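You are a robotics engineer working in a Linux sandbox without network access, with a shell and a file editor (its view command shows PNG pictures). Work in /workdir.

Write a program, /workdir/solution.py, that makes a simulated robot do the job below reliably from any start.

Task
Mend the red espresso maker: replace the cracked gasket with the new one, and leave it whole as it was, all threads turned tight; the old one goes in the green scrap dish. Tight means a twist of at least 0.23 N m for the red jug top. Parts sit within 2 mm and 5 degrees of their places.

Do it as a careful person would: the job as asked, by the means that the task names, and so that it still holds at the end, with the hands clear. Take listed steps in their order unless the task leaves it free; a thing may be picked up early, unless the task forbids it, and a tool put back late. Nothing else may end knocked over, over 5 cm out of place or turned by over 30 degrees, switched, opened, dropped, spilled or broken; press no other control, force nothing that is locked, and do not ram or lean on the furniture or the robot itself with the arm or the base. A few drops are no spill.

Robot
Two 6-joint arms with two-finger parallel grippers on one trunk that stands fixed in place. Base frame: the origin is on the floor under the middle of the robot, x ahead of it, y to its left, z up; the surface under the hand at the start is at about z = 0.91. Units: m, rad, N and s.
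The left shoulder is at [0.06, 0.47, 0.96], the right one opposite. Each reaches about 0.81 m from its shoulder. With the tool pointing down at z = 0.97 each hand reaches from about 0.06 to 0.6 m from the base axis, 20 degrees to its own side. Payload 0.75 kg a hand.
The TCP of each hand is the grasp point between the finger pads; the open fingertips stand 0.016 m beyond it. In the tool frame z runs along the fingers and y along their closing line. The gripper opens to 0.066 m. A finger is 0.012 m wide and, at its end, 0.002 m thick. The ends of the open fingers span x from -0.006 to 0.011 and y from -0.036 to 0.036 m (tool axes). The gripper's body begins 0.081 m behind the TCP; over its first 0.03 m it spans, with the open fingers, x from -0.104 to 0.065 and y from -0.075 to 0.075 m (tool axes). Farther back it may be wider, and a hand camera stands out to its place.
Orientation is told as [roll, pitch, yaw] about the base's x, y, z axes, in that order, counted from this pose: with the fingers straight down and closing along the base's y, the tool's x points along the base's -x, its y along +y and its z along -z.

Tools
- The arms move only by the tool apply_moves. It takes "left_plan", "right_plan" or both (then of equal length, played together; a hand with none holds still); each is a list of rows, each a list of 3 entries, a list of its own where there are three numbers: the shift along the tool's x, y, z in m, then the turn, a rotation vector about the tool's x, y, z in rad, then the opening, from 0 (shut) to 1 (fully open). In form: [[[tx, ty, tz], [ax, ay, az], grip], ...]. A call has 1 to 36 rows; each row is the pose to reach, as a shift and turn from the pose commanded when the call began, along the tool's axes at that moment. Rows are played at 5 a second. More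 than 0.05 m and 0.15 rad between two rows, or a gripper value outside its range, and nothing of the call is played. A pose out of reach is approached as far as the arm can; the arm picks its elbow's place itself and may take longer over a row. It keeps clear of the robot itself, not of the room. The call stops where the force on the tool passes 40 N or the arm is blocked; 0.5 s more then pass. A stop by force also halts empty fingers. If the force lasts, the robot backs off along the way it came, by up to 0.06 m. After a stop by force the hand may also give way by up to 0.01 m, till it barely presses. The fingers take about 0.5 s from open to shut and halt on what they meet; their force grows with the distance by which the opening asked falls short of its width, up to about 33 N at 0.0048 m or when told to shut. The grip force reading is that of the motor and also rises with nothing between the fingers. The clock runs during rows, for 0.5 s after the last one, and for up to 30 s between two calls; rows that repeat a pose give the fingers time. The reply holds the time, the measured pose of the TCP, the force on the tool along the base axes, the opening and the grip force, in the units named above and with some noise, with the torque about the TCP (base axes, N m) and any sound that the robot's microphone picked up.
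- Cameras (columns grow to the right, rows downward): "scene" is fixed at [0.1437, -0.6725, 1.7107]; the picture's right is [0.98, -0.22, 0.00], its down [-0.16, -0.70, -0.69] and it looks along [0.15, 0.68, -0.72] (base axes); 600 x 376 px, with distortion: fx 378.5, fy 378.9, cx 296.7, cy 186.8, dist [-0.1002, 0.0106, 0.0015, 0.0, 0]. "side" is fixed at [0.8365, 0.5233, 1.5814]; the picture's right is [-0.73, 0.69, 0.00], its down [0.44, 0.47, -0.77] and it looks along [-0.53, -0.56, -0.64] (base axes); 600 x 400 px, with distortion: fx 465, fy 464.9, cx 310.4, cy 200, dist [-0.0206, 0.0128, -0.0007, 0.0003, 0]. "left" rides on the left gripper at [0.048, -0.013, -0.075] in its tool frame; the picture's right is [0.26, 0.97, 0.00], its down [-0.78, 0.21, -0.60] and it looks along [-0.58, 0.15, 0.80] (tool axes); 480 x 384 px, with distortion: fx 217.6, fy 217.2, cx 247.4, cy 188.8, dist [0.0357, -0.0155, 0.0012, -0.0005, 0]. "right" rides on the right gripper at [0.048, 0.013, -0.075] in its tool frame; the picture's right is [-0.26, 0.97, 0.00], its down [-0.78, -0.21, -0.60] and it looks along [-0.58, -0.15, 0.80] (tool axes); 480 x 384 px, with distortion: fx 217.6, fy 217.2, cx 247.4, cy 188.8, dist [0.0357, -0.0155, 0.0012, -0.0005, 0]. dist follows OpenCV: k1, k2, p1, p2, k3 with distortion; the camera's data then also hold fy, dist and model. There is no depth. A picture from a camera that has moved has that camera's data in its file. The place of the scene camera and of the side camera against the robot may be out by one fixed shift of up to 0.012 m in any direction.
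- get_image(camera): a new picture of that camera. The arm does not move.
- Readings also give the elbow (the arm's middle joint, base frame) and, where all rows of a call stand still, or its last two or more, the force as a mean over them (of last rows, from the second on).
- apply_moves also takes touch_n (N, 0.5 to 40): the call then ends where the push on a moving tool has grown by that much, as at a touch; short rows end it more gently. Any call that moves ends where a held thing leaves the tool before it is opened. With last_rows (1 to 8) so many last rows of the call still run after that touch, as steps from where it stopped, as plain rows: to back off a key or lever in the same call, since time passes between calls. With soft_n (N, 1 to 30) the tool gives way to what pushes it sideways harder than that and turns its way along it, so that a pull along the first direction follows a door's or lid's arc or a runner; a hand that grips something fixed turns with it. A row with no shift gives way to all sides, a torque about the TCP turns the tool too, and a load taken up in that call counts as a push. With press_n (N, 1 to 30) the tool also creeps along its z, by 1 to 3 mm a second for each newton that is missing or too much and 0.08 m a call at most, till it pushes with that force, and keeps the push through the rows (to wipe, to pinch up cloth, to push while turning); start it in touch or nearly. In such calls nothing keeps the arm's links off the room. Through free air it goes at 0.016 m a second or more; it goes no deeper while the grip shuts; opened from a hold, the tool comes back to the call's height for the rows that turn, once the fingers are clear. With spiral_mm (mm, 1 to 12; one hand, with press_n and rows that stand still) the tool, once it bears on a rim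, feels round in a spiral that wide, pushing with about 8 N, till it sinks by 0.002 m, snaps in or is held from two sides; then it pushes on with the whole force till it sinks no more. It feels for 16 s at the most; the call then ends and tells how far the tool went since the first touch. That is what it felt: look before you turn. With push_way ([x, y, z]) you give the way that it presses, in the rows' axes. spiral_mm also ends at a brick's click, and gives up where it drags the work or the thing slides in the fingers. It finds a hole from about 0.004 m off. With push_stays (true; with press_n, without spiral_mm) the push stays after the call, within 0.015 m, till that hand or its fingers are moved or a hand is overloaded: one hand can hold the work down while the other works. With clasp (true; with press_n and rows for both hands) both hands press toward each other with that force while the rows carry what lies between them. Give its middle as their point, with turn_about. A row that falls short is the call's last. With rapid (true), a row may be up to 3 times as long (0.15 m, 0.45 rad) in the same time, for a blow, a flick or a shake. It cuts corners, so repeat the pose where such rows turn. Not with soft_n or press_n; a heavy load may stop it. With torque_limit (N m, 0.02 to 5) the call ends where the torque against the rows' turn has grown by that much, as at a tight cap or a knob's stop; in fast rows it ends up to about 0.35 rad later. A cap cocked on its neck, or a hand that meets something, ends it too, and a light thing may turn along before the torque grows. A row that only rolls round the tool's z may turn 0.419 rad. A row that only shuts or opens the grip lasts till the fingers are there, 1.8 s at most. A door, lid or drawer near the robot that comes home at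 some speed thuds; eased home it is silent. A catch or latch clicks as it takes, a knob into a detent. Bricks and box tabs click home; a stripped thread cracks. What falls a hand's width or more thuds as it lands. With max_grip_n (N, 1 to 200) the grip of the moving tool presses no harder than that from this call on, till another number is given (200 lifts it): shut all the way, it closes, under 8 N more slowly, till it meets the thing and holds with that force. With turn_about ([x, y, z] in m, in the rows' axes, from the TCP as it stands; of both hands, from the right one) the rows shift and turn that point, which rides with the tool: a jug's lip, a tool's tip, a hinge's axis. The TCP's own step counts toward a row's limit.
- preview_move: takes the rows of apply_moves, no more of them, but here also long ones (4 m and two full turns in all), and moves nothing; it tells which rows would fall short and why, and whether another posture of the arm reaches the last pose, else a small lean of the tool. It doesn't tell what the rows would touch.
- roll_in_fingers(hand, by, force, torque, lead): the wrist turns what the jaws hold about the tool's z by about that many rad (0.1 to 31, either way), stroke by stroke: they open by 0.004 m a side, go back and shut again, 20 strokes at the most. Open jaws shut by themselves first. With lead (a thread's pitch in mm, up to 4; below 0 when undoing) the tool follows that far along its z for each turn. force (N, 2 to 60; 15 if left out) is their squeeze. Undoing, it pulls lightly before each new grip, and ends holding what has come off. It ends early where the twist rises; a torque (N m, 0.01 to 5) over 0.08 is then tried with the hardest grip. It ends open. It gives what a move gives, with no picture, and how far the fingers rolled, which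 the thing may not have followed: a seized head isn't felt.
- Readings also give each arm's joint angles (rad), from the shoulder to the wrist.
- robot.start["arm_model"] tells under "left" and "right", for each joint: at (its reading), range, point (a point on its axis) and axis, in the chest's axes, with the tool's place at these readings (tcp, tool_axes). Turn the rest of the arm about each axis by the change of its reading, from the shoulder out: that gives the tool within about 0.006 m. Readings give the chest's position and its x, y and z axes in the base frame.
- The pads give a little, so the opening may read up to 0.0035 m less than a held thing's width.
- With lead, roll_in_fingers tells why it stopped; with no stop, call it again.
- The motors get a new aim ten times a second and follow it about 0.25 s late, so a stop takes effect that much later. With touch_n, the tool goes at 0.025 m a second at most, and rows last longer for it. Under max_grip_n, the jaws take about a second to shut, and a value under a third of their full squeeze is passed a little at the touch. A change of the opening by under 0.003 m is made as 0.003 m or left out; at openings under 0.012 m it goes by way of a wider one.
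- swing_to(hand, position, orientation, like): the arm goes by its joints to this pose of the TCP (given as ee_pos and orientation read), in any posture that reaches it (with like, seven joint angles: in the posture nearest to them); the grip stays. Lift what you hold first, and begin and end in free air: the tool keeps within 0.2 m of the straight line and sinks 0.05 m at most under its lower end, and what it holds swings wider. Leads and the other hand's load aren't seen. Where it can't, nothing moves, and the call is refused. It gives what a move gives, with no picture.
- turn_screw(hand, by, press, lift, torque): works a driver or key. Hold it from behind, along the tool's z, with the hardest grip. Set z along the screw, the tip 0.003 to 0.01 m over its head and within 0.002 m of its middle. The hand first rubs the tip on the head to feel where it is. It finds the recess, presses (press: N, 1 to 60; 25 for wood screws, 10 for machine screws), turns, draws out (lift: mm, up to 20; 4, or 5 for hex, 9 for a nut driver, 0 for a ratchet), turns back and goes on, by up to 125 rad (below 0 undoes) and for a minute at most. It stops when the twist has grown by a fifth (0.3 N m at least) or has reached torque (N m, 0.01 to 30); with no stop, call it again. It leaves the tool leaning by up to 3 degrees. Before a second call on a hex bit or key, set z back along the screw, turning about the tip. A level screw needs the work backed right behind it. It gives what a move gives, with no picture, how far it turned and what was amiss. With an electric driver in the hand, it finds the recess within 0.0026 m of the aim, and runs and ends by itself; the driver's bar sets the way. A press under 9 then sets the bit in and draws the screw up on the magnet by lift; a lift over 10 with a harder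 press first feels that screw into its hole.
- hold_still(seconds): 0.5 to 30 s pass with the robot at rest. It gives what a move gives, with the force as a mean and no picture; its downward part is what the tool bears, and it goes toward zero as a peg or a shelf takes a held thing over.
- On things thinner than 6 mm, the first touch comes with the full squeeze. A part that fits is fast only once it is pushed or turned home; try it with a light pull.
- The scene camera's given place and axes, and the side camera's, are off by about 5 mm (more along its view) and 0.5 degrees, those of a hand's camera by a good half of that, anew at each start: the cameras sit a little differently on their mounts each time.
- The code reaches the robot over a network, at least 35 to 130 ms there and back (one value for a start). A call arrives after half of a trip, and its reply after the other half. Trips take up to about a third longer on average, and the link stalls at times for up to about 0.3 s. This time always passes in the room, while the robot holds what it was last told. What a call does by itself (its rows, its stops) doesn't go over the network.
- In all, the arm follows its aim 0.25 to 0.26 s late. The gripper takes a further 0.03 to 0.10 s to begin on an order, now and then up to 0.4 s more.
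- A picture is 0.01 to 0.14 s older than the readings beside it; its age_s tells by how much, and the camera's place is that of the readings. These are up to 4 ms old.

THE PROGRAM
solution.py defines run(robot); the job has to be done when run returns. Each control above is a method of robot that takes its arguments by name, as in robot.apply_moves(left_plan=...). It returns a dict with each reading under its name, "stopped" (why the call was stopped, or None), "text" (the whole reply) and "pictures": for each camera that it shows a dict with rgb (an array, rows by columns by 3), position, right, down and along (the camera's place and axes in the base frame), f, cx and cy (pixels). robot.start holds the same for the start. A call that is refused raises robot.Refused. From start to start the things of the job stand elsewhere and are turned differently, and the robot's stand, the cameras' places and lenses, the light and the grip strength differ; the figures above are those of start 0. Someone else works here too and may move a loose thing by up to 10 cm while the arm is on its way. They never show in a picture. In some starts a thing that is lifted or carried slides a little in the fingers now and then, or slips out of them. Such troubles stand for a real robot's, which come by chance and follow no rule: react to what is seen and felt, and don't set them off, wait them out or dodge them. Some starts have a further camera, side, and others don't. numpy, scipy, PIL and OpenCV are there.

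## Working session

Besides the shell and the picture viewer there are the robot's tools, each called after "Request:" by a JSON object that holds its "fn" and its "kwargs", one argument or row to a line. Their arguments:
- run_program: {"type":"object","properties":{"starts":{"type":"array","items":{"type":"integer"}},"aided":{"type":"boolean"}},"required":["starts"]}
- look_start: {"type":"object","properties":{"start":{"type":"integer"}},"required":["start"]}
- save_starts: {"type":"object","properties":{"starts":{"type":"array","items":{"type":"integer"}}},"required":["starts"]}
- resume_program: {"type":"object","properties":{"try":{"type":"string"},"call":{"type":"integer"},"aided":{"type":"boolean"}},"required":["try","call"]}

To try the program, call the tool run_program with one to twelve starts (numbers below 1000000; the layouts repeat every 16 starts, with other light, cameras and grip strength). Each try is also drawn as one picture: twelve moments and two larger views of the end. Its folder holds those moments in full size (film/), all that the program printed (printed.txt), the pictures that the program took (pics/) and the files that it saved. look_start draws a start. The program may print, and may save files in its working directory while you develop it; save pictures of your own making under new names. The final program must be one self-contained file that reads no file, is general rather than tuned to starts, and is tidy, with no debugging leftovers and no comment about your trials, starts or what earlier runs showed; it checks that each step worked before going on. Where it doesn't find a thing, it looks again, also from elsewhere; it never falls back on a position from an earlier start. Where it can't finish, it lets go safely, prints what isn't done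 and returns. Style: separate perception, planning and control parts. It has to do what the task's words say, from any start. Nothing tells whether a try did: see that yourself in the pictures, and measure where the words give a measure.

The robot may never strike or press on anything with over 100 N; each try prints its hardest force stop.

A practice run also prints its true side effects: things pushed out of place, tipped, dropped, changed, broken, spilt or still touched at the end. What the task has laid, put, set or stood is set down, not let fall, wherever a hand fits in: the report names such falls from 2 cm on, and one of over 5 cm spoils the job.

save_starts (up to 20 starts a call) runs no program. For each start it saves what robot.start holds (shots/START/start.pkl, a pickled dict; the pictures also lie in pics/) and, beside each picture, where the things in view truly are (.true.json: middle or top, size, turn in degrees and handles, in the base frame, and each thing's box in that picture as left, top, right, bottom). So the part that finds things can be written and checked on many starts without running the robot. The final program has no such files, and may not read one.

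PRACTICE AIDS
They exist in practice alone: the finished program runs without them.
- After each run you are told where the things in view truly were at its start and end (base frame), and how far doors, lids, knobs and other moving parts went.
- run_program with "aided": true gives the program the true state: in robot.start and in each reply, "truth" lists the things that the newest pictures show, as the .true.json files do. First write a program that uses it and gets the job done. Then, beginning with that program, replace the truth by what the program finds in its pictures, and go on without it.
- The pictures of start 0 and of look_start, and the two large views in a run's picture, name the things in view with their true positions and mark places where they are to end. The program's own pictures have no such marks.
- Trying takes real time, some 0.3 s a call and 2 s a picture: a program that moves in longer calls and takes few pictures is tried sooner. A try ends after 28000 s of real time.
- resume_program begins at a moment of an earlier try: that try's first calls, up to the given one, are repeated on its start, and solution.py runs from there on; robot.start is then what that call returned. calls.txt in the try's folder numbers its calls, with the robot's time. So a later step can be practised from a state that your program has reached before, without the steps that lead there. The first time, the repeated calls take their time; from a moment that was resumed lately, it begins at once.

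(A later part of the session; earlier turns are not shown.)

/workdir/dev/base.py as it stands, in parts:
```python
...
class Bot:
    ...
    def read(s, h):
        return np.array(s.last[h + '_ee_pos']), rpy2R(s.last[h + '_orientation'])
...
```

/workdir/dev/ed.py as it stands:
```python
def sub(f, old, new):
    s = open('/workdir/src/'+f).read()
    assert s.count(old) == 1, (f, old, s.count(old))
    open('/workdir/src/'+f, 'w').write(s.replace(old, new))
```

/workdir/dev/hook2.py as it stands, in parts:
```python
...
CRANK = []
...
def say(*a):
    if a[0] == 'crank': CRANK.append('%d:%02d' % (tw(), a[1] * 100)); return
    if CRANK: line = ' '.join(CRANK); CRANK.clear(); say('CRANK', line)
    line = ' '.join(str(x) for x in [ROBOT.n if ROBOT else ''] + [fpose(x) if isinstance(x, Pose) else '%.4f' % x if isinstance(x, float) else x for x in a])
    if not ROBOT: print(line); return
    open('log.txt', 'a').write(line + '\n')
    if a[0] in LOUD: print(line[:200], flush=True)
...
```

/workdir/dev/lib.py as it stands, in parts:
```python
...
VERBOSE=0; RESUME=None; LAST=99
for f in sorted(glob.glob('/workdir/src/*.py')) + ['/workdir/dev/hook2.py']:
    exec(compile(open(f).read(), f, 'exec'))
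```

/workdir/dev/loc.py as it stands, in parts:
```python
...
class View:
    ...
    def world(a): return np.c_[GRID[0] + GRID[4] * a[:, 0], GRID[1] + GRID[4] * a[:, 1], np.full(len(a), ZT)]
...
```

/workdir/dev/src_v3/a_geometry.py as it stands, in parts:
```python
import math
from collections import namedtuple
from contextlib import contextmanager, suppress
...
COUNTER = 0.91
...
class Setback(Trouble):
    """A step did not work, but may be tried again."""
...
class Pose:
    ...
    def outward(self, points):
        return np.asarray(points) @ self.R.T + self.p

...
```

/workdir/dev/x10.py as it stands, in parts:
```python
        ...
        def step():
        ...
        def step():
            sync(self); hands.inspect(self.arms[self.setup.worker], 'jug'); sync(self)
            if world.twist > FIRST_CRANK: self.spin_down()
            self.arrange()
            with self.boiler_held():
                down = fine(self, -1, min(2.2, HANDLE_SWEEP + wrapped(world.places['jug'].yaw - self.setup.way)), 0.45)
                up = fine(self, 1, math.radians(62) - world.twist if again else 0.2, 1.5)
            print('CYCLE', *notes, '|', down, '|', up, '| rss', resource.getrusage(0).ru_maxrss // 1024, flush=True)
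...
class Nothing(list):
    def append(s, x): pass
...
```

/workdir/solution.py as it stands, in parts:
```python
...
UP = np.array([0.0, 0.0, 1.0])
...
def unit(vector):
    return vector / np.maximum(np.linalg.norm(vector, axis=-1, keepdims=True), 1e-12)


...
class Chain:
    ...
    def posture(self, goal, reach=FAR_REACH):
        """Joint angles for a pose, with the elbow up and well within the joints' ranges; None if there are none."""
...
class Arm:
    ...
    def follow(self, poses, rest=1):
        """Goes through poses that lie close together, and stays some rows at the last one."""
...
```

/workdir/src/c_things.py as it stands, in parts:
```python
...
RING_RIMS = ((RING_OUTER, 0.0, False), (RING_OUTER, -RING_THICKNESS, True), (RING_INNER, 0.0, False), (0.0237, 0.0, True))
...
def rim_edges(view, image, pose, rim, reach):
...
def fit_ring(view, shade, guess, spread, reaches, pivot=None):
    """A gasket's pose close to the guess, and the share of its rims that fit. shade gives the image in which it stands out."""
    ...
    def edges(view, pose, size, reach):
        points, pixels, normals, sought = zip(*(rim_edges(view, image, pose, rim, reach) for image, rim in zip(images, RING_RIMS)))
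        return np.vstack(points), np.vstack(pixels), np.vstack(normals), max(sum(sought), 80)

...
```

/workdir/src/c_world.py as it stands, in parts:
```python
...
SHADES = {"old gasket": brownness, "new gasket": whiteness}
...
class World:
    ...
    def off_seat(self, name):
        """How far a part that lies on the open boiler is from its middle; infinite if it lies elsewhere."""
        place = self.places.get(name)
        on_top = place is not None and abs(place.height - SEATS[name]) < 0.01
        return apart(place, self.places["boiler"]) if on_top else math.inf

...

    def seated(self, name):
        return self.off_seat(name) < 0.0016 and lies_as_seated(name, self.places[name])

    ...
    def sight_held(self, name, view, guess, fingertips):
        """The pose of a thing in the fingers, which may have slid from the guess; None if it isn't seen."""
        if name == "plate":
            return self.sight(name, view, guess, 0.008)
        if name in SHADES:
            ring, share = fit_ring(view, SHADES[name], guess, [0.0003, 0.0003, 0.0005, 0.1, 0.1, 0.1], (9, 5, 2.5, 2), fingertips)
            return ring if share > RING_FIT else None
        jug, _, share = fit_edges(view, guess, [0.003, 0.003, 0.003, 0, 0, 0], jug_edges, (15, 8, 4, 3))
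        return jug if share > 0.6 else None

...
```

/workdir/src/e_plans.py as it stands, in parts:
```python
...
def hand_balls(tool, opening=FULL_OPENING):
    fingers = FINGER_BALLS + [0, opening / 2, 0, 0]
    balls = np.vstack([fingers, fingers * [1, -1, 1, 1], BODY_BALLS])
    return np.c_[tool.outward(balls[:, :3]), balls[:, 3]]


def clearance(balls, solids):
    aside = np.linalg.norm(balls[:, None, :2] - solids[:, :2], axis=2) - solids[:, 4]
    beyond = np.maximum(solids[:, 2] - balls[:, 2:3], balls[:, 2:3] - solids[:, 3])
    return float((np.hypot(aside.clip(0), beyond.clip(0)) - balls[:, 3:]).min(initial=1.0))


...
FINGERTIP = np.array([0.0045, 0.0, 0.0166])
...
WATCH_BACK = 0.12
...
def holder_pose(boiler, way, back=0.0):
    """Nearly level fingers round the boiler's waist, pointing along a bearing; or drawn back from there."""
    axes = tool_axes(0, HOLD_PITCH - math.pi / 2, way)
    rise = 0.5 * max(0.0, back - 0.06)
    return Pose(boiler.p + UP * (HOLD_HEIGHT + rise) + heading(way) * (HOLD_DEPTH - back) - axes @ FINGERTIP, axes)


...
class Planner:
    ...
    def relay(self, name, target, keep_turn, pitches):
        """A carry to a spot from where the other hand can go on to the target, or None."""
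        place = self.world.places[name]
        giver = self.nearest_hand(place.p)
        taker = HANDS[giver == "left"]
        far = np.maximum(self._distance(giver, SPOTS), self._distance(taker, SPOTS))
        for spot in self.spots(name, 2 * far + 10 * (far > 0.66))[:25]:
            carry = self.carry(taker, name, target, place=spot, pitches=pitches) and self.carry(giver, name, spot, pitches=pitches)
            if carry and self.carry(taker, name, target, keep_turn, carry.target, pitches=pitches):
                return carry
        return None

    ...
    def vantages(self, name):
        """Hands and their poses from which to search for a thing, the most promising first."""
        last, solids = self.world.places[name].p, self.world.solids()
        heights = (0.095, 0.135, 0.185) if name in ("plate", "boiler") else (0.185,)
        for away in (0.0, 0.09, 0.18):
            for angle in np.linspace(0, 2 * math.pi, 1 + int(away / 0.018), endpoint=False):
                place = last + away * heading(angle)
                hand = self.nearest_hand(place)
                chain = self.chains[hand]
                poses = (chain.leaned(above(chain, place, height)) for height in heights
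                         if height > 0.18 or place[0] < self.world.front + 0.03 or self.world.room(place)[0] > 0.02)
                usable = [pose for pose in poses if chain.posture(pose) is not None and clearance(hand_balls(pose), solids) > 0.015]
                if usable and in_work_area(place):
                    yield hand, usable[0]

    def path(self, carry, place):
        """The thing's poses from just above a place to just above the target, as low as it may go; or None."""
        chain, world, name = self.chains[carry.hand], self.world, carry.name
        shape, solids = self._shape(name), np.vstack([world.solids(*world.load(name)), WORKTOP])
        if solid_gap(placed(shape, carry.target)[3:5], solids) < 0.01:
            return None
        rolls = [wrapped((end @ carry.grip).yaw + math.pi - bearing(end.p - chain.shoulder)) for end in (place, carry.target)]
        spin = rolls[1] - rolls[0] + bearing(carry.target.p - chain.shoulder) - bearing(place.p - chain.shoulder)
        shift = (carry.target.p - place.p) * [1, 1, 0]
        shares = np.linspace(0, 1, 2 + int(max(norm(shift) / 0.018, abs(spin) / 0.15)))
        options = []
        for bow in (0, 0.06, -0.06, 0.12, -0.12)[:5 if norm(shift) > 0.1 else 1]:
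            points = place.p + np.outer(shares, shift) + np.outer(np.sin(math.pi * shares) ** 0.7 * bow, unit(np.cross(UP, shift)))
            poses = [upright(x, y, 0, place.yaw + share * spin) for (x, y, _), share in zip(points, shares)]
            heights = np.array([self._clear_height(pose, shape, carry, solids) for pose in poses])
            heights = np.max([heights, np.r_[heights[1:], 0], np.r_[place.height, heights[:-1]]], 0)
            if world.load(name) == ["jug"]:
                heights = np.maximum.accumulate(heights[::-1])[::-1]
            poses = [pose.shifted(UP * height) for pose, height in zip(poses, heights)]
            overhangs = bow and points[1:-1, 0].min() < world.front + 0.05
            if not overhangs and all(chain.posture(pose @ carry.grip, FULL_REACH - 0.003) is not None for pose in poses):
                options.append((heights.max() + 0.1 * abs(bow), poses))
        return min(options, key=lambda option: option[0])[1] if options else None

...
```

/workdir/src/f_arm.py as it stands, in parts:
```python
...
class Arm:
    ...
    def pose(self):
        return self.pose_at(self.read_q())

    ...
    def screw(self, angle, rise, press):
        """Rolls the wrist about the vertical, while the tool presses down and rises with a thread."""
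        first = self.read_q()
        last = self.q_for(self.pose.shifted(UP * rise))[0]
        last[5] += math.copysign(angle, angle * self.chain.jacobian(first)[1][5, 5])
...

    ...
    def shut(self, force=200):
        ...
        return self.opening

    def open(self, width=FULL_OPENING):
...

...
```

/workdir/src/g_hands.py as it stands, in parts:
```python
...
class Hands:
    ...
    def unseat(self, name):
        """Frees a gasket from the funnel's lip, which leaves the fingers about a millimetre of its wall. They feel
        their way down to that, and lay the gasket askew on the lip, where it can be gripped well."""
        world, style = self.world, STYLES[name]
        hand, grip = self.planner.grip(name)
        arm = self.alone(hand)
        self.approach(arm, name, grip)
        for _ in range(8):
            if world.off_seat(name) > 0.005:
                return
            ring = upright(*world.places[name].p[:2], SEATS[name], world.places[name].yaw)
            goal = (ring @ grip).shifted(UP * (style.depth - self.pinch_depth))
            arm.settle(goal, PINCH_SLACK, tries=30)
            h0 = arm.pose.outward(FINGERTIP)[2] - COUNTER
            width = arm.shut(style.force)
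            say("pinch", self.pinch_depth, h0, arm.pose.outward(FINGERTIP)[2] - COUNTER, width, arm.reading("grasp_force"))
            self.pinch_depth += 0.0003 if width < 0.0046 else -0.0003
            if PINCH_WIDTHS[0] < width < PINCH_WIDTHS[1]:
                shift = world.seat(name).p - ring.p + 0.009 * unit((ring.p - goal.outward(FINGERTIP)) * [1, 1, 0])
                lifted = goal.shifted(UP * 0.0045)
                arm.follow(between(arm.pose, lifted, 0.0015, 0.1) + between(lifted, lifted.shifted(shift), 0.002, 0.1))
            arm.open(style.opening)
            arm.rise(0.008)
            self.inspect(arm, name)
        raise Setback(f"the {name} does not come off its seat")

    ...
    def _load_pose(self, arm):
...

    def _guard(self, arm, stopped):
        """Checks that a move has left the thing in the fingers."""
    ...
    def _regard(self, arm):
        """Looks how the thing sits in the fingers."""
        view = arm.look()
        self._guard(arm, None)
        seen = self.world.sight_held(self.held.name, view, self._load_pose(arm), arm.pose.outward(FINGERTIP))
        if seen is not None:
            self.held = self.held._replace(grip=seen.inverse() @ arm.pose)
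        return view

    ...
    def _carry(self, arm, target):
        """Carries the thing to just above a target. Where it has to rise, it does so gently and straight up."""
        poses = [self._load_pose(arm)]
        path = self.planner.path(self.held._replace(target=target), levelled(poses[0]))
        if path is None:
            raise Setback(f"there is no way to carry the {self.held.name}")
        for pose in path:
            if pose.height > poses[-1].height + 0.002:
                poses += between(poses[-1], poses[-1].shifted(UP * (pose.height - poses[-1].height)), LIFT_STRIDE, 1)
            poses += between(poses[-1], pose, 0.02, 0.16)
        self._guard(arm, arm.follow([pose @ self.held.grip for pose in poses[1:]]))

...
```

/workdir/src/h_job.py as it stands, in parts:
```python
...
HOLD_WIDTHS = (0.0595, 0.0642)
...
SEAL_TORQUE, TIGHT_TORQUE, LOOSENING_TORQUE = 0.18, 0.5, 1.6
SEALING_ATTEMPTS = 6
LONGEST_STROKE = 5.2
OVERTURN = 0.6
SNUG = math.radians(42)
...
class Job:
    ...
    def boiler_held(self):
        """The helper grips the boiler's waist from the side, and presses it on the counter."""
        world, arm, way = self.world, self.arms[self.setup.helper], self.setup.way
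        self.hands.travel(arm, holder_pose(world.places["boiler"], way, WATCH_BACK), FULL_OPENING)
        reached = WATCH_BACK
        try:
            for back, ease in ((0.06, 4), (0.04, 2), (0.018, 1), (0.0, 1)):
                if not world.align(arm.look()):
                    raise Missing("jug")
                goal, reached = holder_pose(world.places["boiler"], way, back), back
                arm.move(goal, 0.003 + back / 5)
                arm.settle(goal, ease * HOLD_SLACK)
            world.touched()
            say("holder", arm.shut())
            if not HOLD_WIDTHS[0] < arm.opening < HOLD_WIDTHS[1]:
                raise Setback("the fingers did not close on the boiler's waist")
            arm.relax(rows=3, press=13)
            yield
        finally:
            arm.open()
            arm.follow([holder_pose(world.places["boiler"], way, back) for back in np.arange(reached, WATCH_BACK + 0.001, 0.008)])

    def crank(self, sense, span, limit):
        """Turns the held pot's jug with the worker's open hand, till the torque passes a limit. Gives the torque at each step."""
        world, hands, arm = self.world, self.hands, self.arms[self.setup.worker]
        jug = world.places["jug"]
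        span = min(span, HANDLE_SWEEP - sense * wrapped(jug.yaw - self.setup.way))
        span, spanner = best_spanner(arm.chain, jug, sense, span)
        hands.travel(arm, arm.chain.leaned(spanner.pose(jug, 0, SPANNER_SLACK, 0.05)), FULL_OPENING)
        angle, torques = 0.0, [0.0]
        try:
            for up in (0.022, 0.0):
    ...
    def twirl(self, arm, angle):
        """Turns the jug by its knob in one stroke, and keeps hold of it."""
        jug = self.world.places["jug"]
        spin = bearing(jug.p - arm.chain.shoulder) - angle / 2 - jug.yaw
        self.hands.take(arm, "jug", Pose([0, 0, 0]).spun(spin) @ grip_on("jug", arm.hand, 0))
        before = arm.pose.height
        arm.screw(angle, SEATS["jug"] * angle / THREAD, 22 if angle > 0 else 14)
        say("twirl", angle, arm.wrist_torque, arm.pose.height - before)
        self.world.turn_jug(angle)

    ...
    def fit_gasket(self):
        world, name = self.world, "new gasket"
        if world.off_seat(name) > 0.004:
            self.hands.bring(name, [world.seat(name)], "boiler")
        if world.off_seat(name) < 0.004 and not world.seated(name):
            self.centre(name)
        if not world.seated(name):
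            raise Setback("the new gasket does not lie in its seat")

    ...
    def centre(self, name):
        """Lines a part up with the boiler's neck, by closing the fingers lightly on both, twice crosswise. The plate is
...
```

```bash
cd /workdir; cat src/b_counter.py; grep -n "say(" src/*.py
```

```text
# ----------------------------------------------------------------------------
# Perception: pictures, and where they were taken from
# ----------------------------------------------------------------------------

MAP_ORIGIN = np.array([0.22, -0.50])
MAP_SHAPE = (1140, 660)
MAP_STEP = 0.001
MAP_X, MAP_Y = np.meshgrid((MAP_ORIGIN[0] + MAP_STEP * np.arange(MAP_SHAPE[1])).astype(np.float32),
                           (MAP_ORIGIN[1] + MAP_STEP * np.arange(MAP_SHAPE[0])).astype(np.float32))


class View:
    """A picture with its lens and the best known pose of its camera."""

    def __init__(self, camera, picture):
        self.camera = camera
        self.rgb = np.asarray(picture["rgb"])[..., :3]
        self.height, self.width = self.rgb.shape[:2]
        self.focal = (float(picture["f"]), float(picture.get("fy", picture["f"])))
        self.centre = (float(picture["cx"]), float(picture["cy"]))
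        self.distortion = [float(k) for k in picture.get("dist", [0] * 5)]
        self.told = Pose(picture["position"],
                         squared_up(np.array([picture["right"], picture["down"], picture["along"]]).T))
        self.pose = self.told
        self.located = False
        self.smooth = cv2.GaussianBlur(self.rgb.astype(np.float32), (0, 0), 0.6)
        self.light = self.smooth.mean(2)
        self.level, self.tint = self._counter_colour()
        self.colour = self.smooth / (self.level * np.exp(self.tint))

    def _counter_colour(self):
        """Brightness and colour cast, taken from the bare counter."""
        spots = np.stack([MAP_X[200:1050:4, 80:430:4], MAP_Y[200:1050:4, 80:430:4]], -1).reshape(-1, 2)
        spots = np.c_[spots, np.full(len(spots), COUNTER)]
        pixels = self.project(spots)[self.shows(spots)].astype(int)
        rgb = self.smooth[pixels[:, 1], pixels[:, 0]] if len(pixels) > 50 else self.smooth[::4, ::4].reshape(-1, 3)
        light = rgb.mean(1) + 1
        cast = np.log((rgb + 1) / light[:, None])
        bare = (light > 0.6 * np.percentile(light, 85)) & (np.abs(cast).max(1) < 0.3)
        if bare.sum() < 20:
            bare[:] = True
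        return float(np.median(light[bare])), np.median(cast[bare], 0).astype(np.float32)

    def pixels(self, local):
        depth = np.maximum(local[..., 2], 1e-4)
        x = np.clip(local[..., 0] / depth, -1.7, 1.7)
        y = np.clip(local[..., 1] / depth, -1.7, 1.7)
        k1, k2, p1, p2, k3 = self.distortion
        r2 = x * x + y * y
        gain = 1 + r2 * (k1 + r2 * (k2 + r2 * k3))
        u = x * gain + 2 * p1 * x * y + p2 * (r2 + 2 * x * x)
        v = y * gain + p1 * (r2 + 2 * y * y) + 2 * p2 * x * y
        return np.stack([u * self.focal[0] + self.centre[0], v * self.focal[1] + self.centre[1]], -1)

    def project(self, points):
        return self.pixels(self.pose.inward(points))

    def inside(self, pixels, margin=2):
        return ((pixels[..., 0] > margin) & (pixels[..., 0] < self.width - 1 - margin)
                & (pixels[..., 1] > margin) & (pixels[..., 1] < self.height - 1 - margin))

    def shows(self, points):
        local = self.pose.inward(points)
        return (np.hypot(local[..., 0], local[..., 1]) < 1.6 * local[..., 2]) & self.inside(self.pixels(local))

    def rays(self, pixels):
        pixels = np.asarray(pixels, float)
        lens = np.array([[self.focal[0], 0, self.centre[0]], [0, self.focal[1], self.centre[1]], [0, 0, 1]])
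        flat = cv2.undistortPoints(pixels.reshape(-1, 1, 2), lens, np.array(self.distortion)).reshape(pixels.shape)
        return np.concatenate([flat, np.ones(flat.shape[:-1] + (1,))], -1) @ self.pose.R.T

    def at_height(self, pixels, height):
        rays = self.rays(pixels)
        return self.pose.p + rays * ((COUNTER + height - self.pose.p[2]) / rays[..., 2:])

    def sample(self, image, points):
        pixels = self.project(points)
        return map_coordinates(image, [pixels[..., 1], pixels[..., 0]], order=1, mode="nearest")

    def bare_counter(self):
        """Mask of what has the counter's colour, its small speckles included."""
        colour = cv2.GaussianBlur(self.colour, (0, 0), 0.8) + 0.06
        light = colour.mean(2)
        tinted = np.abs(np.log(colour / light[..., None])).max(2) > 0.17
        dark = light < 0.5
        large = cv2.morphologyEx((tinted | dark).astype(np.uint8), cv2.MORPH_OPEN, disc(5))
        bright = cv2.morphologyEx((tinted & ~dark).astype(np.uint8), cv2.MORPH_OPEN, disc(1))
        return ((cv2.dilate(large, disc(3)) | cv2.dilate(bright, disc(2))) == 0).astype(np.uint8)

    def speckles(self, blur=1.0):
        """The counter's pattern as seen from straight above: pattern, where it is valid, size of a pixel there."""
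        p, R = self.pose.p.astype(np.float32), self.pose.R.astype(np.float32)
        x, y, drop = MAP_X - p[0], MAP_Y - p[1], np.float32(max(p[2] - COUNTER, 0.005))
        local = np.stack([x * R[0, k] + y * R[1, k] - drop * R[2, k] for k in range(3)], -1)
        pixels = self.pixels(local)
        u, v = np.ascontiguousarray(pixels[..., 0]), np.ascontiguousarray(pixels[..., 1])
        depth = np.maximum(local[..., 2], 1e-3)
        size = np.sqrt(depth ** 3 / drop) / self.focal[0] * ((x * x + y * y) / drop ** 2 + 1) ** 0.125
        valid = (self.inside(pixels) & (np.hypot(local[..., 0], local[..., 1]) < 1.6 * local[..., 2]) & (size < 0.006)
                 & (cv2.remap(self.bare_counter(), u, v, cv2.INTER_NEAREST) > 0)).astype(np.float32)
        grey = cv2.remap(np.log(self.light + 0.1 * self.level), u, v, cv2.INTER_CUBIC)
        ground = cv2.GaussianBlur(grey * valid, (0, 0), 6) / (cv2.GaussianBlur(valid, (0, 0), 6) + 1e-3)
        return cv2.GaussianBlur((grey - ground) * valid, (0, 0), blur) * valid, valid, size


def blobs(mask, least):
    """The connected parts of a mask with so many pixels or more, the largest first."""
    count, labels, stats, _ = cv2.connectedComponentsWithStats(mask.astype(np.uint8))
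    order = sorted(range(1, count), key=lambda k: -stats[k, cv2.CC_STAT_AREA])
    return [labels == k for k in order if stats[k, cv2.CC_STAT_AREA] >= least]


def match_speckles(known, seen, reach, half=16, stride=16, least=0.55):
    """Finds patches of one top view in another; gives their places on the counter in both."""
    side = 2 * half + 1
    usable = ((cv2.blur(seen[1], (side, side)) > 0.85) & (cv2.blur(known[1], (side, side)) > 0.6)
              & (cv2.blur(seen[0] ** 2, (side, side)) > 0.015 ** 2))
    padded, pairs = np.pad(known[0], reach), []
    for y, x in np.argwhere(usable[half:-half:stride, half:-half:stride]) * stride + half:
        score = cv2.matchTemplate(padded[y - half:y + half + 2 * reach + 1, x - half:x + half + 2 * reach + 1],
                                  seen[0][y - half:y + half + 1, x - half:x + half + 1], cv2.TM_CCOEFF_NORMED)
        _, best, _, (i, j) = cv2.minMaxLoc(score)
        if best > least and 0 < i < 2 * reach and 0 < j < 2 * reach:
            dx = 0.5 * (score[j, i + 1] - score[j, i - 1]) / (2 * best - score[j, i + 1] - score[j, i - 1] + 1e-9)
            dy = 0.5 * (score[j + 1, i] - score[j - 1, i]) / (2 * best - score[j + 1, i] - score[j - 1, i] + 1e-9)
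            pairs.append((x + i - reach + dx, y + j - reach + dy, x, y))
    pairs = np.array(pairs).reshape(-1, 4)
    return MAP_ORIGIN + MAP_STEP * pairs[:, :2], MAP_ORIGIN + MAP_STEP * pairs[:, 2:]


def consistent(first, second, tolerance):
    """Keeps the matches that fit one plane."""
    if len(first) >= 10:
        found, keep = cv2.findHomography(second * 1000, first * 1000, cv2.RANSAC, tolerance * 1000, maxIters=3000)
        if found is not None and keep.sum() >= 10:
            return first[keep.ravel() > 0], second[keep.ravel() > 0]
    return first[:0], second[:0]


def on_counter(places):
    return np.c_[places, np.full(len(places), COUNTER)]


def counter_hits(pose, local_rays):
    rays = local_rays @ pose.R.T
    return pose.p[:2] + rays[:, :2] * ((COUNTER - pose.p[2]) / rays[:, 2:])


class CounterMap:
    """A picture of the counter's speckles, made in this run, against which each camera is located."""

    # Stages of a search: reach and half the patch's side in map steps, tolerance in m, blur.
    WIDEST = ((110, 26, 0.005, 2.0), (20, 20, 0.003, 1.4), (4, 16, 0.0012, 1.0))
    WIDE = ((45, 22, 0.004, 1.5), (10, 18, 0.002, 1.2), (4, 16, 0.0012, 1.0))
    NARROW = ((12, 16, 0.002, 1.0), (4, 14, 0.001, 0.8))

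    def __init__(self):
        self.views = []
        self._clear()

    def _clear(self):
        self.total = np.zeros(MAP_SHAPE, np.float32)
        self.weight = np.zeros(MAP_SHAPE, np.float32)

    def _paint(self, view):
        pattern, valid, size = view.speckles(0.7)
        weight = cv2.erode(valid, disc(2)) / (np.maximum(size, 0.0009) * 1000) ** 4
        self.total += pattern * weight
        self.weight += weight
        self.picture = (self.total / (self.weight + 1e-9), (self.weight > 0).astype(np.float32))

    def _repaint(self):
        self._clear()
        for view in self.views:
            self._paint(view)

    def add(self, view):
        view.located = True
        self.views.append(view)
        self._paint(view)

    def locate(self, view, wide=False):
        """Corrects the view's pose; tells whether that worked."""
        guess = view.pose
        for stages in ([self.WIDEST, self.WIDE] if wide else [self.NARROW, self.WIDE]):
            for reach, half, tolerance, blur in stages:
                known, seen = match_speckles(self.picture, view.speckles(blur), reach, half, half - 2)
                tried = len(known)
                known, seen = consistent(known, seen, tolerance)
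                if not len(known):
                    break
                rays = view.pose.inward(on_counter(seen))
                fit = least_squares(
                    lambda step: np.r_[(counter_hits(guess.nudged(step), rays) - known).ravel() / (0.4 * tolerance),
                                       step / np.repeat([0.015, 0.06], 3)],
                    guess.step_to(view.pose), loss="soft_l1", x_scale=np.repeat([0.01, 0.03], 3))
                view.pose = guess.nudged(fit.x)
            if len(known) >= max(25, 0.45 * tried) and norm(view.pose.p - guess.p) < (0.08 if wide else 0.03):
                view.located = True
                return True
            view.pose = guess
        return False

    def adjust(self):
        """Adjusts the poses of all the map's views together, which also levels the map."""
        views = self.views
        tops = [view.speckles() for view in views]
        links = []
        for i in range(len(views)):
            for j in range(i):
                first, second = consistent(*match_speckles(tops[i], tops[j], 5, 16, 24, 0.6), 0.0012)
                if len(first):
                    column, row = ((second - MAP_ORIGIN) / MAP_STEP).round().astype(int).T
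                    spread = 0.0001 + 0.15 * np.hypot(tops[i][2][row, column], tops[j][2][row, column])
                    links.append((i, j, views[i].pose.inward(on_counter(first)),
                                  views[j].pose.inward(on_counter(second)), spread[:, None]))
        trust = np.array([np.repeat([0.012, 0.06] if view.camera in HANDS else [0.008, 0.01], 3) for view in views])

        def misfit(steps):
            steps = steps.reshape(-1, 6)
            poses = [view.told.nudged(step) for view, step in zip(views, steps)]
            parts = [(steps / trust).ravel()]
            for i, j, first, second, spread in links:
                size = ((poses[i].p[2] + poses[j].p[2] - 2 * COUNTER)
                        / (views[i].pose.p[2] + views[j].pose.p[2] - 2 * COUNTER))
                parts.append(((counter_hits(poses[i], first) - counter_hits(poses[j], second)) / spread / size).ravel())
            return np.concatenate(parts)

        fit = least_squares(misfit, np.concatenate([view.told.step_to(view.pose) for view in views]),
                            loss="soft_l1", x_scale=np.tile(np.repeat([0.01, 0.03], 3), len(views)), max_nfev=12)
        for view, step in zip(views, fit.x.reshape(-1, 6)):
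            view.pose = view.told.nudged(step)
        self._repaint()

    def rescale(self, centre, factor):
        for view in self.views:
            view.pose = Pose(centre + factor * (view.pose.p - centre), view.pose.R)
        self._repaint()

    def bare(self):
        """Mask of the map where nothing stands: views from different places show the same speckles there, or it is a
        small patch amid those which some view shows speckled."""
        tops, best = [view.speckles(1.5)[:2] for view in self.views], np.zeros(MAP_SHAPE, np.float32)
        for i, (first, first_valid) in enumerate(tops):
            for second, second_valid in tops[:i]:
                both = first_valid * second_valid
                share, product, one, two = (cv2.blur(image * both, (21, 21))
                                            for image in (both, first * second, first ** 2, second ** 2))
                likeness = product / np.sqrt((one.clip(0) + 1e-5) * (two.clip(0) + 1e-5))
                best = np.maximum(best, likeness * both * (share > 0.6))
        bare = cv2.morphologyEx((best > 0.75).astype(np.uint8), cv2.MORPH_OPEN, disc(4))
        bare = cv2.morphologyEx(bare, cv2.MORPH_CLOSE, disc(10))
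        speckled = np.any([valid * cv2.blur(pattern ** 2, (21, 21)) > 0.012 ** 2 for pattern, valid in tops], 0)
        for patch in blobs(bare == 0, 1):
            if patch.sum() * MAP_STEP ** 2 < 0.015 and speckled[patch].mean() > 0.85:
                bare[patch] = 1
        return bare


def strongest_fall(image, pixels, normals, reach, gap=1.0):
    """Along each normal, the place where the image falls most: offset, size of the fall, values before and after."""
    offsets = np.arange(-reach - gap, reach + gap + 0.01, 0.25)
    line = pixels[:, None] + offsets[None, :, None] * normals[:, None]
    values = map_coordinates(image, [line[..., 1], line[..., 0]], order=1, mode="nearest")
    span = int(round(8 * gap))
    fall = values[:, :-span] - values[:, span:]
    offsets = offsets[span // 2:-span // 2]
    best = (fall * (1 - 0.4 * (offsets / reach) ** 2)).argmax(1)
    rows = np.arange(len(pixels))
    peak = fall[rows, best]
    weight = np.maximum(fall - 0.6 * peak[:, None], 0) * (np.abs(offsets - offsets[best][:, None]) < 1.6)
    found = (weight * offsets).sum(1) / (weight.sum(1) + 1e-9)
    return found, peak, values[rows, best], values[rows, best + span]


# Straight edges of a finger in tool axes, y counted outward from its tip's inner face: from, to, samples.
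FINGER_EDGES = (((0.00937, 0.00045, 0.01717), (0.01621, 0.01637, -0.018), np.linspace(0.08, 1, 16)),
                ((-0.00052, 0.0, 0.01604), (0.00937, 0.00045, 0.01717), np.linspace(0.2, 0.8, 5)),
                ((-0.02361, 0.00634, -0.048), (-0.00052, 0.0, 0.01604), np.linspace(0, 0.93, 16)))


def fit_mount(nominal, views):
    """The hand camera's true pose in tool axes, from the fingers' outlines in its own pictures."""
    def outline(view):
        points, ways, sides = [], [], []
        for side in (-1, 1):
            for first, last, shares in FINGER_EDGES:
                first, last = ((np.array(end) + [0, view.opening / 2, 0]) * [1, side, 1] for end in (first, last))
                points += [first + share * (last - first) for share in shares]
                ways += [unit(last - first)] * len(shares)
                sides += [side] * len(shares)
        return np.array(points), np.array(ways), np.array(sides)[:, None]

    step = np.zeros(6)
    for reach in (25, 25, 12, 6, 4, 3):
        mount, marks = nominal.nudged(step), []
        for view in views:
            points, ways, sides = outline(view)
            pixels = view.pixels(mount.inward(points))
            along = unit(view.pixels(mount.inward(points + 1e-4 * ways)) - pixels)
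            normals = np.c_[along[:, 1], -along[:, 0]] * sides
            light = view.colour.max(2)
            offset = strongest_fall(-np.log(light + 0.15), pixels, normals, reach)[0]
            pixels = pixels + offset[:, None] * normals
            offset, _, inner, outer = strongest_fall(-light, pixels, normals, 1.5)
            good = view.inside(pixels, 3) & (outer < 1.5 * inner - 0.08)
            marks.append((view, points[good], (pixels + offset[:, None] * normals)[good], normals[good]))

        def misfit(step):
            mount = nominal.nudged(step)
            parts = [((view.pixels(mount.inward(points)) - pixels) * normals).sum(1) / 0.5
                     for view, points, pixels, normals in marks]
            return np.concatenate(parts + [step / np.repeat([0.003, 0.004], 3)])

        fit = least_squares(misfit, step, loss="cauchy", f_scale=max(1.5, reach / 4), x_scale=0.003)
        step = fit.x
    good = int((np.abs(fit.fun[:-6]) < 1.5).sum())
    return nominal.nudged(step) if good >= 30 * len(views) else None


src/c_things.py:392:    say("likeness", float(pattern(before) @ pattern(after)))
src/g_hands.py:111:            say("pinch", self.pinch_depth, h0, arm.pose.outward(FINGERTIP)[2] - COUNTER, width, arm.reading("grasp_force"))
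src/g_hands.py:235:        say("jug height", height)
src/g_hands.py:263:            say("carry", name, carry.hand, last_leg, carry.target)
src/h_job.py:85:            say("size", size, share)
src/h_job.py:108:        say("setup", setup.worker, setup.boiler, math.degrees(setup.way))
src/h_job.py:128:            say("holder", arm.shut())
src/h_job.py:160:                say("crank", torques[-1])
src/h_job.py:176:        say("twirl", angle, arm.wrist_torque, arm.pose.height - before)
src/h_job.py:184:                say("valve", self.world.places["boiler"], self.world.twist and math.degrees(self.world.twist))
src/h_job.py:277:            say("centre", arm.opening)
src/h_job.py:284:                    say("centre", arm.opening, (arm.miss(goal, FINGERTIP) * 1000).round(2))
src/h_job.py:321:        say("tight", math.degrees(world.twist), world.places["jug"].height)
src/h_job.py:333:                say("NOT SEALED")
src/h_job.py:350:                say("SETBACK", setback)
```

```bash
cd /workdir; cat > dev/q11.py <<'EOF'
import glob,re
for f in sorted(glob.glob('/workdir/runs/04[5-9]*/log.txt')+glob.glob('/workdir/runs/05*/log.txt')):
    L=open(f).read().splitlines(); last=None; verdict=None
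    for l in L:
        if ' CRANK ' in l:
            pts=l.split('CRANK')[1].split()
            a=[int(p.split(':')[0]) for p in pts]
            if a[-1]<a[0]: last=pts; verdict='?'
            elif last:
                print(f.split('/')[3], verdict, ' '.join(last[-9:]).ljust(60),'|| ',' '.join(pts[:4])); last=None
        if 'VERDICT' in l: verdict=l.split()[2][0]
EOF
python3 dev/q11.py
```

```text
052_start16 F 15:22 12:26 9:27 7:35 2:06 0:11 -1:32 -1:49 -1:69            ||  7:16 13:26 20:20 28:13
052_start17 F 3:02 1:00 -2:02 -5:03 -7:04 -10:08 -13:07 -16:05 -19:03      ||  -13:32 -5:09 2:11 7:31
052_start17 F 5:09 2:09 -2:04 -4:10 -8:04 -9:15 -12:12 -16:05 -18:14       ||  -10:08 -7:37 -1:35 7:16
052_start17 ? 9:24 9:23 7:24 6:24 5:23 3:37 1:31 -2:44 -1:29               ||  -1:29 -1:52
052_start17 F 12:33 9:12 8:31 6:31 2:06 0:19 -3:10 -3:45 -4:50             ||  2:28 7:39 15:24 23:10
052_start20 T 13:14 12:26 11:26 8:24 5:33 3:35 0:36 -2:45 -2:77            ||  3:37 10:33 18:16 25:14
052_start21 T 17:14 14:17 12:25 9:24 7:35 4:32 1:26 -1:33 0:52             ||  7:28 15:19 22:09 29:08
052_start21 F 13:27 11:38 8:36 6:37 3:39 -1:18 -4:15 -7:22 -7:55           ||  3:08 7:29 16:05 23:03
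052_start21 F 10:23 7:22 6:32 2:15 -2:10 -4:12 -7:14 -8:46 -8:55           ||  0:15 6:29 14:03 21:05
052_start23 F 18:07 17:18 14:18 11:22 9:28 3:04 1:09 1:42 1:74             ||  8:03 14:21 21:14 28:09
052_start24 T 17:19 14:19 11:12 9:31 7:26 5:40 3:37 0:34 -1:51             ||  5:32 12:29 19:14 27:10
052_start25 F 13:22 11:28 8:30 6:37 1:06 -2:05 -6:03 -7:24 -7:54           ||  2:07 7:25 17:04 22:11
052_start25 F 12:32 9:29 7:26 4:27 -1:03 -3:06 -6:06 -6:36 -6:52           ||  2:05 7:30 14:25 22:14
052_start29 F 2:07 -1:06 -5:03 -7:05 -10:04 -13:05 -16:04 -18:04 -19:05    ||  -10:06 -3:11 4:06 10:24
052_start30 F 1:12 -2:02 -5:03 -8:12 -11:12 -14:04 -16:10 -19:06 -20:10    ||  -13:11 -6:09 1:04 7:11
052_start31 T 16:24 13:24 10:24 9:32 6:34 4:36 0:27 0:42 -1:59             ||  7:21 13:26 21:10 29:07
053_start19 F 15:19 11:01 9:07 5:03 3:08 2:38 -1:33 -4:24 -5:69            ||  5:06 11:07 18:18 26:05
053_start27 F 8:06 5:02 2:10 0:09 -5:02 -7:07 -9:11 -9:39 -9:54            ||  -1:07 6:08 13:08 19:09
053_start37 F 18:17 17:32 14:28 10:12 6:08 4:08 0:08 0:33 0:63             ||  9:06 15:26 23:03 30:06
053_start39 F 15:12 13:17 10:22 7:25 6:26 1:06 0:36 -1:41 -2:55            ||  5:36 12:22 20:15 28:05
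```

```bash
cd /workdir; rm -rf dev/src_v4; cp -r src dev/src_v4; python3 - <<'EOF'
exec(open('/workdir/dev/ed.py').read())
sub('a_geometry.py','import math\n','''"""Replaces the gasket of the red espresso maker.

Perception: the hand cameras are located against a map of the counter's speckles, and models of the things are fitted
to their pictures. Planning: grips, carries and the two-handed setup are chosen from the arms' kinematics. Control: each
step moves, looks whether it worked, and takes its work up again after a setback.
"""

import math
''')
sub('c_world.py','''    def seated(self, name):
        return self.off_seat(name) < 0.0016 and''','''    def seated(self, name, slack=0.003):
        return self.off_seat(name) < slack and''')
sub('h_job.py','''and not world.seated(name):
            self.centre(name)''','''and not world.seated(name, 0.0016):
            self.centre(name)''')
sub('h_job.py','SEALING_ATTEMPTS = 6','SEALING_ATTEMPTS = 8')
sub('h_job.py','OVERTURN = 0.6','OVERTURN = 1.2')
sub('h_job.py','''            say("holder", arm.shut())
            if not HOLD_WIDTHS[0] < arm.opening < HOLD_WIDTHS[1]:
                raise Setback("the fingers did not close on the boiler's waist")
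''','''            if not HOLD_WIDTHS[0] < arm.shut() < HOLD_WIDTHS[1]:
                raise Setback("the fingers did not close on the boiler's waist")
            say("holder", arm.opening)
''')
sub('h_job.py','''        before = arm.pose.height
        arm.screw(''','''        arm.screw(''')
sub('h_job.py','say("twirl", angle, arm.wrist_torque, arm.pose.height - before)','say("twirl", angle, arm.wrist_torque)')
sub('g_hands.py','''            h0 = arm.pose.outward(FINGERTIP)[2] - COUNTER
''','')
sub('g_hands.py','self.pinch_depth, h0, arm','self.pinch_depth, arm')
sub('g_hands.py','''        poses = [self._load_pose(arm)]
        path =''','''        self._guard(arm, None)
        poses = [self._load_pose(arm)]
        path =''')
sub('h_job.py','''        say("tight", math.degrees(world.twist), world.places["jug"].height)
''','''        print(f"The jug is turned with {torques[-1]:.2f} N m, to {math.degrees(world.twist):.0f} degrees from where it was.")
        say("tight", math.degrees(world.twist), world.places["jug"].height)
''')
sub('h_job.py','''                say("NOT SEALED")
''','''                print("It does not feel sealed, so the pot is opened again.")
                say("NOT SEALED")
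''')
sub('h_job.py','''                say("SETBACK", setback)
''','''                print(f"Setback: {setback}.")
                say("SETBACK", setback)
''')
EOF
grep -n "def seal" -A16 src/h_job.py; tail -18 src/h_job.py
```

```text
326:    def seal(self):
327-        """Closes the pot. If it does not seal, it is opened and the parts are lined up anew."""
328-        for attempts_left in reversed(range(SEALING_ATTEMPTS)):
329-            self.persist(self.fit_jug)
330-            if self.persist(lambda: self.tighten(0.35 if attempts_left else math.inf)):
331-                return
332-            if attempts_left:
333-                print("It does not feel sealed, so the pot is opened again.")
334-                say("NOT SEALED")
335-                self.persist(self.take_jug_off)
336-        print("The jug is turned as far as it goes, but it does not feel sealed.")
337-
338-    def restore(self):
339-        world = self.world
340-        if apart(world.places["boiler"], world.home) > 0.02 or abs(wrapped(world.places["jug"].yaw - world.home.yaw)) > 0.25:
341-            self.hands.bring("jug", [world.home], keep_turn=True)
342-
        with suppress(Trouble):
            self.hands.set_down()
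        for arm in sorted(self.arms.values(), key=lambda arm: -arm.pose.height):
            with suppress(Trouble):
                self.hands.retire(arm)


def run(robot):
    job = Job(robot)
    steps = job.steps()
    try:
        while steps:
            job.persist(steps[0][1])
            del steps[0]
    except Trouble as trouble:
        print(f"Stopped, as {trouble}. Not done: {'; '.join(what for what, _ in steps)}.")
    finally:
        job.withdraw()
```

```bash
cd /workdir; python3 - <<'EOF'
exec(open('/workdir/dev/ed.py').read())
sub('h_job.py','print("The jug is turned as far as it goes, but it does not feel sealed.")','print("Not done: the jug is turned as far as it goes, but it does not feel sealed.")')
EOF
cat > dev/final.py <<'EOF'
import glob, re
parts = [open(f).read().strip('\n') for f in sorted(glob.glob('/workdir/src/*.py'))]
text = '\n\n\n'.join(parts) + '\n'
text = re.sub(r'^ *say\(.*\)\n', '', text, flags=re.M)
assert 'say(' not in text
open('/workdir/solution.py', 'w').write(text)
EOF
python3 dev/final.py; python3 -m py_compile solution.py; python3 -m pyflakes solution.py; wc solution.py; awk 'length>130' solution.py | wc -l; python3 - <<'EOF'
import ast,re
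src=open('/workdir/solution.py').read(); t=ast.parse(src)
names=[n.name for n in ast.walk(t) if isinstance(n,(ast.FunctionDef,ast.ClassDef))]
for n in t.body:
    if isinstance(n,ast.Assign):
        for x in ast.walk(n.targets[0]):
            if isinstance(x,ast.Name): names.append(x.id)
print('unused', [n for n in set(names) if len(re.findall(r'\b%s\b'%n,src))<2 and not n.startswith('__')])
EOF
grep -n "truth\|open(\|pickle" solution.py | grep -v "arm.open\|def open"
```

```text
  2496  14116 121434 solution.py
4
unused []
python3.13: No module named pyflakes
```

```bash
cd /workdir; cat > dev/lint.py <<'EOF'
import ast, builtins, symtable, re
src=open('/workdir/solution.py').read()
top=symtable.symtable(src,'s','exec'); defined={s.get_name() for s in top.get_symbols() if s.is_assigned() or s.is_imported() or s.is_namespace()}|set(dir(builtins))
def walk(t):
    for s in t.get_symbols():
        if s.is_global() and s.is_referenced() and s.get_name() not in defined: print('undefined',s.get_name(),'in',t.get_name())
        if t.get_type()=='function' and s.is_local() and not s.is_referenced() and not s.is_parameter() and s.get_name()!='_':
            inner=any(c.lookup(s.get_name()).is_free() for c in t.get_children() if s.get_name() in c.get_identifiers())
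            if not inner: print('unused local',s.get_name(),'in',t.get_name())
    for c in t.get_children(): walk(c)
walk(top)
tree=ast.parse(src)
attrs={n.attr for n in ast.walk(tree) if isinstance(n,ast.Attribute) and isinstance(n.ctx,ast.Load) and isinstance(n.value,ast.Name) and n.value.id in('self','world','hands','arm','view','chain','worker','helper')}
known={n.attr for n in ast.walk(tree) if isinstance(n,ast.Attribute) and isinstance(n.ctx,ast.Store)}|{n.name for n in ast.walk(tree) if isinstance(n,ast.FunctionDef)}
print('unknown attrs',attrs-known)
for k,l in enumerate(src.splitlines()):
    if len(l)>128: print(k+1,len(l),l.strip()[:60])
EOF
python3 dev/lint.py
```

```text
unused local R in speckles
unused local labels in blobs
unused local mount in misfit
unused local marks in silhouette
unused local patch in valve_yaw
unused local toward in stays_behind
unused local height in stays_behind
unused local shift in note
unused local side in lookouts
unused local body in _stances
unused local place in grip
unused local solids in vantages
unused local base in _rows
unused local q in hinge
unknown attrs {'NARROW', 'WIDEST', 'flipped', 'WIDE'}
778 131 points, pixels, normals, sought = zip(*(rim_edges(view, imag
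1031 130 ring, share = fit_ring(view, SHADES[name], guess, [0.0003, 0
1500 131 carry = self.carry(taker, name, target, place=spot, pitches=
1529 132 usable = [pose for pose in poses if chain.posture(pose) is n
1545 131 points = place.p + np.outer(shares, shift) + np.outer(np.sin
2262 130 arm.follow([holder_pose(world.places["boiler"], way, back) f
2265 130 """Turns the held pot's jug with the worker's open hand, til
```

```bash
cd /workdir; python3 - <<'EOF'
exec(open('/workdir/dev/ed.py').read())
sub('c_things.py','''        points, pixels, normals, sought = zip(*(rim_edges(view, image, pose, rim, reach) for image, rim in zip(images, RING_RIMS)))
''','''        rims = [rim_edges(view, image, pose, rim, reach) for image, rim in zip(images, RING_RIMS)]
        points, pixels, normals, sought = zip(*rims)
''')
sub('c_world.py','''            ring, share = fit_ring(view, SHADES[name], guess, [0.0003, 0.0003, 0.0005, 0.1, 0.1, 0.1], (9, 5, 2.5, 2), fingertips)
''','''            spread = [0.0003, 0.0003, 0.0005, 0.1, 0.1, 0.1]
            ring, share = fit_ring(view, SHADES[name], guess, spread, (9, 5, 2.5, 2), fingertips)
''')
sub('e_plans.py','''            carry = self.carry(taker, name, target, place=spot, pitches=pitches) and self.carry(giver, name, spot, pitches=pitches)
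''','''            onward = self.carry(taker, name, target, place=spot, pitches=pitches)
            carry = onward and self.carry(giver, name, spot, pitches=pitches)
''')
sub('e_plans.py','''                usable = [pose for pose in poses if chain.posture(pose) is not None and clearance(hand_balls(pose), solids) > 0.015]
''','''                usable = [pose for pose in poses
                          if chain.posture(pose) is not None and clearance(hand_balls(pose), solids) > 0.015]
''')
sub('e_plans.py','''            points = place.p + np.outer(shares, shift) + np.outer(np.sin(math.pi * shares) ** 0.7 * bow, unit(np.cross(UP, shift)))
''','''            aside = np.outer(np.sin(math.pi * shares) ** 0.7 * bow, unit(np.cross(UP, shift)))
            points = place.p + np.outer(shares, shift) + aside
''')
sub('h_job.py','''            arm.follow([holder_pose(world.places["boiler"], way, back) for back in np.arange(reached, WATCH_BACK + 0.001, 0.008)])
''','''            backs = np.arange(reached, WATCH_BACK + 0.001, 0.008)
            arm.follow([holder_pose(world.places["boiler"], way, back) for back in backs])
''')
sub('h_job.py','''"""Turns the held pot's jug with the worker's open hand, till the torque passes a limit. Gives the torque at each step."""''','''"""Turns the held pot's jug with the worker's open hand, till the torque passes a limit. Gives each step's torque."""''')
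EOF
python3 dev/final.py; python3 -m py_compile solution.py; python3 dev/lint.py | grep -v "unused local"; cp solution.py dev/final_v1.py
```

```text
unknown attrs {'WIDEST', 'WIDE', 'NARROW', 'flipped'}
```

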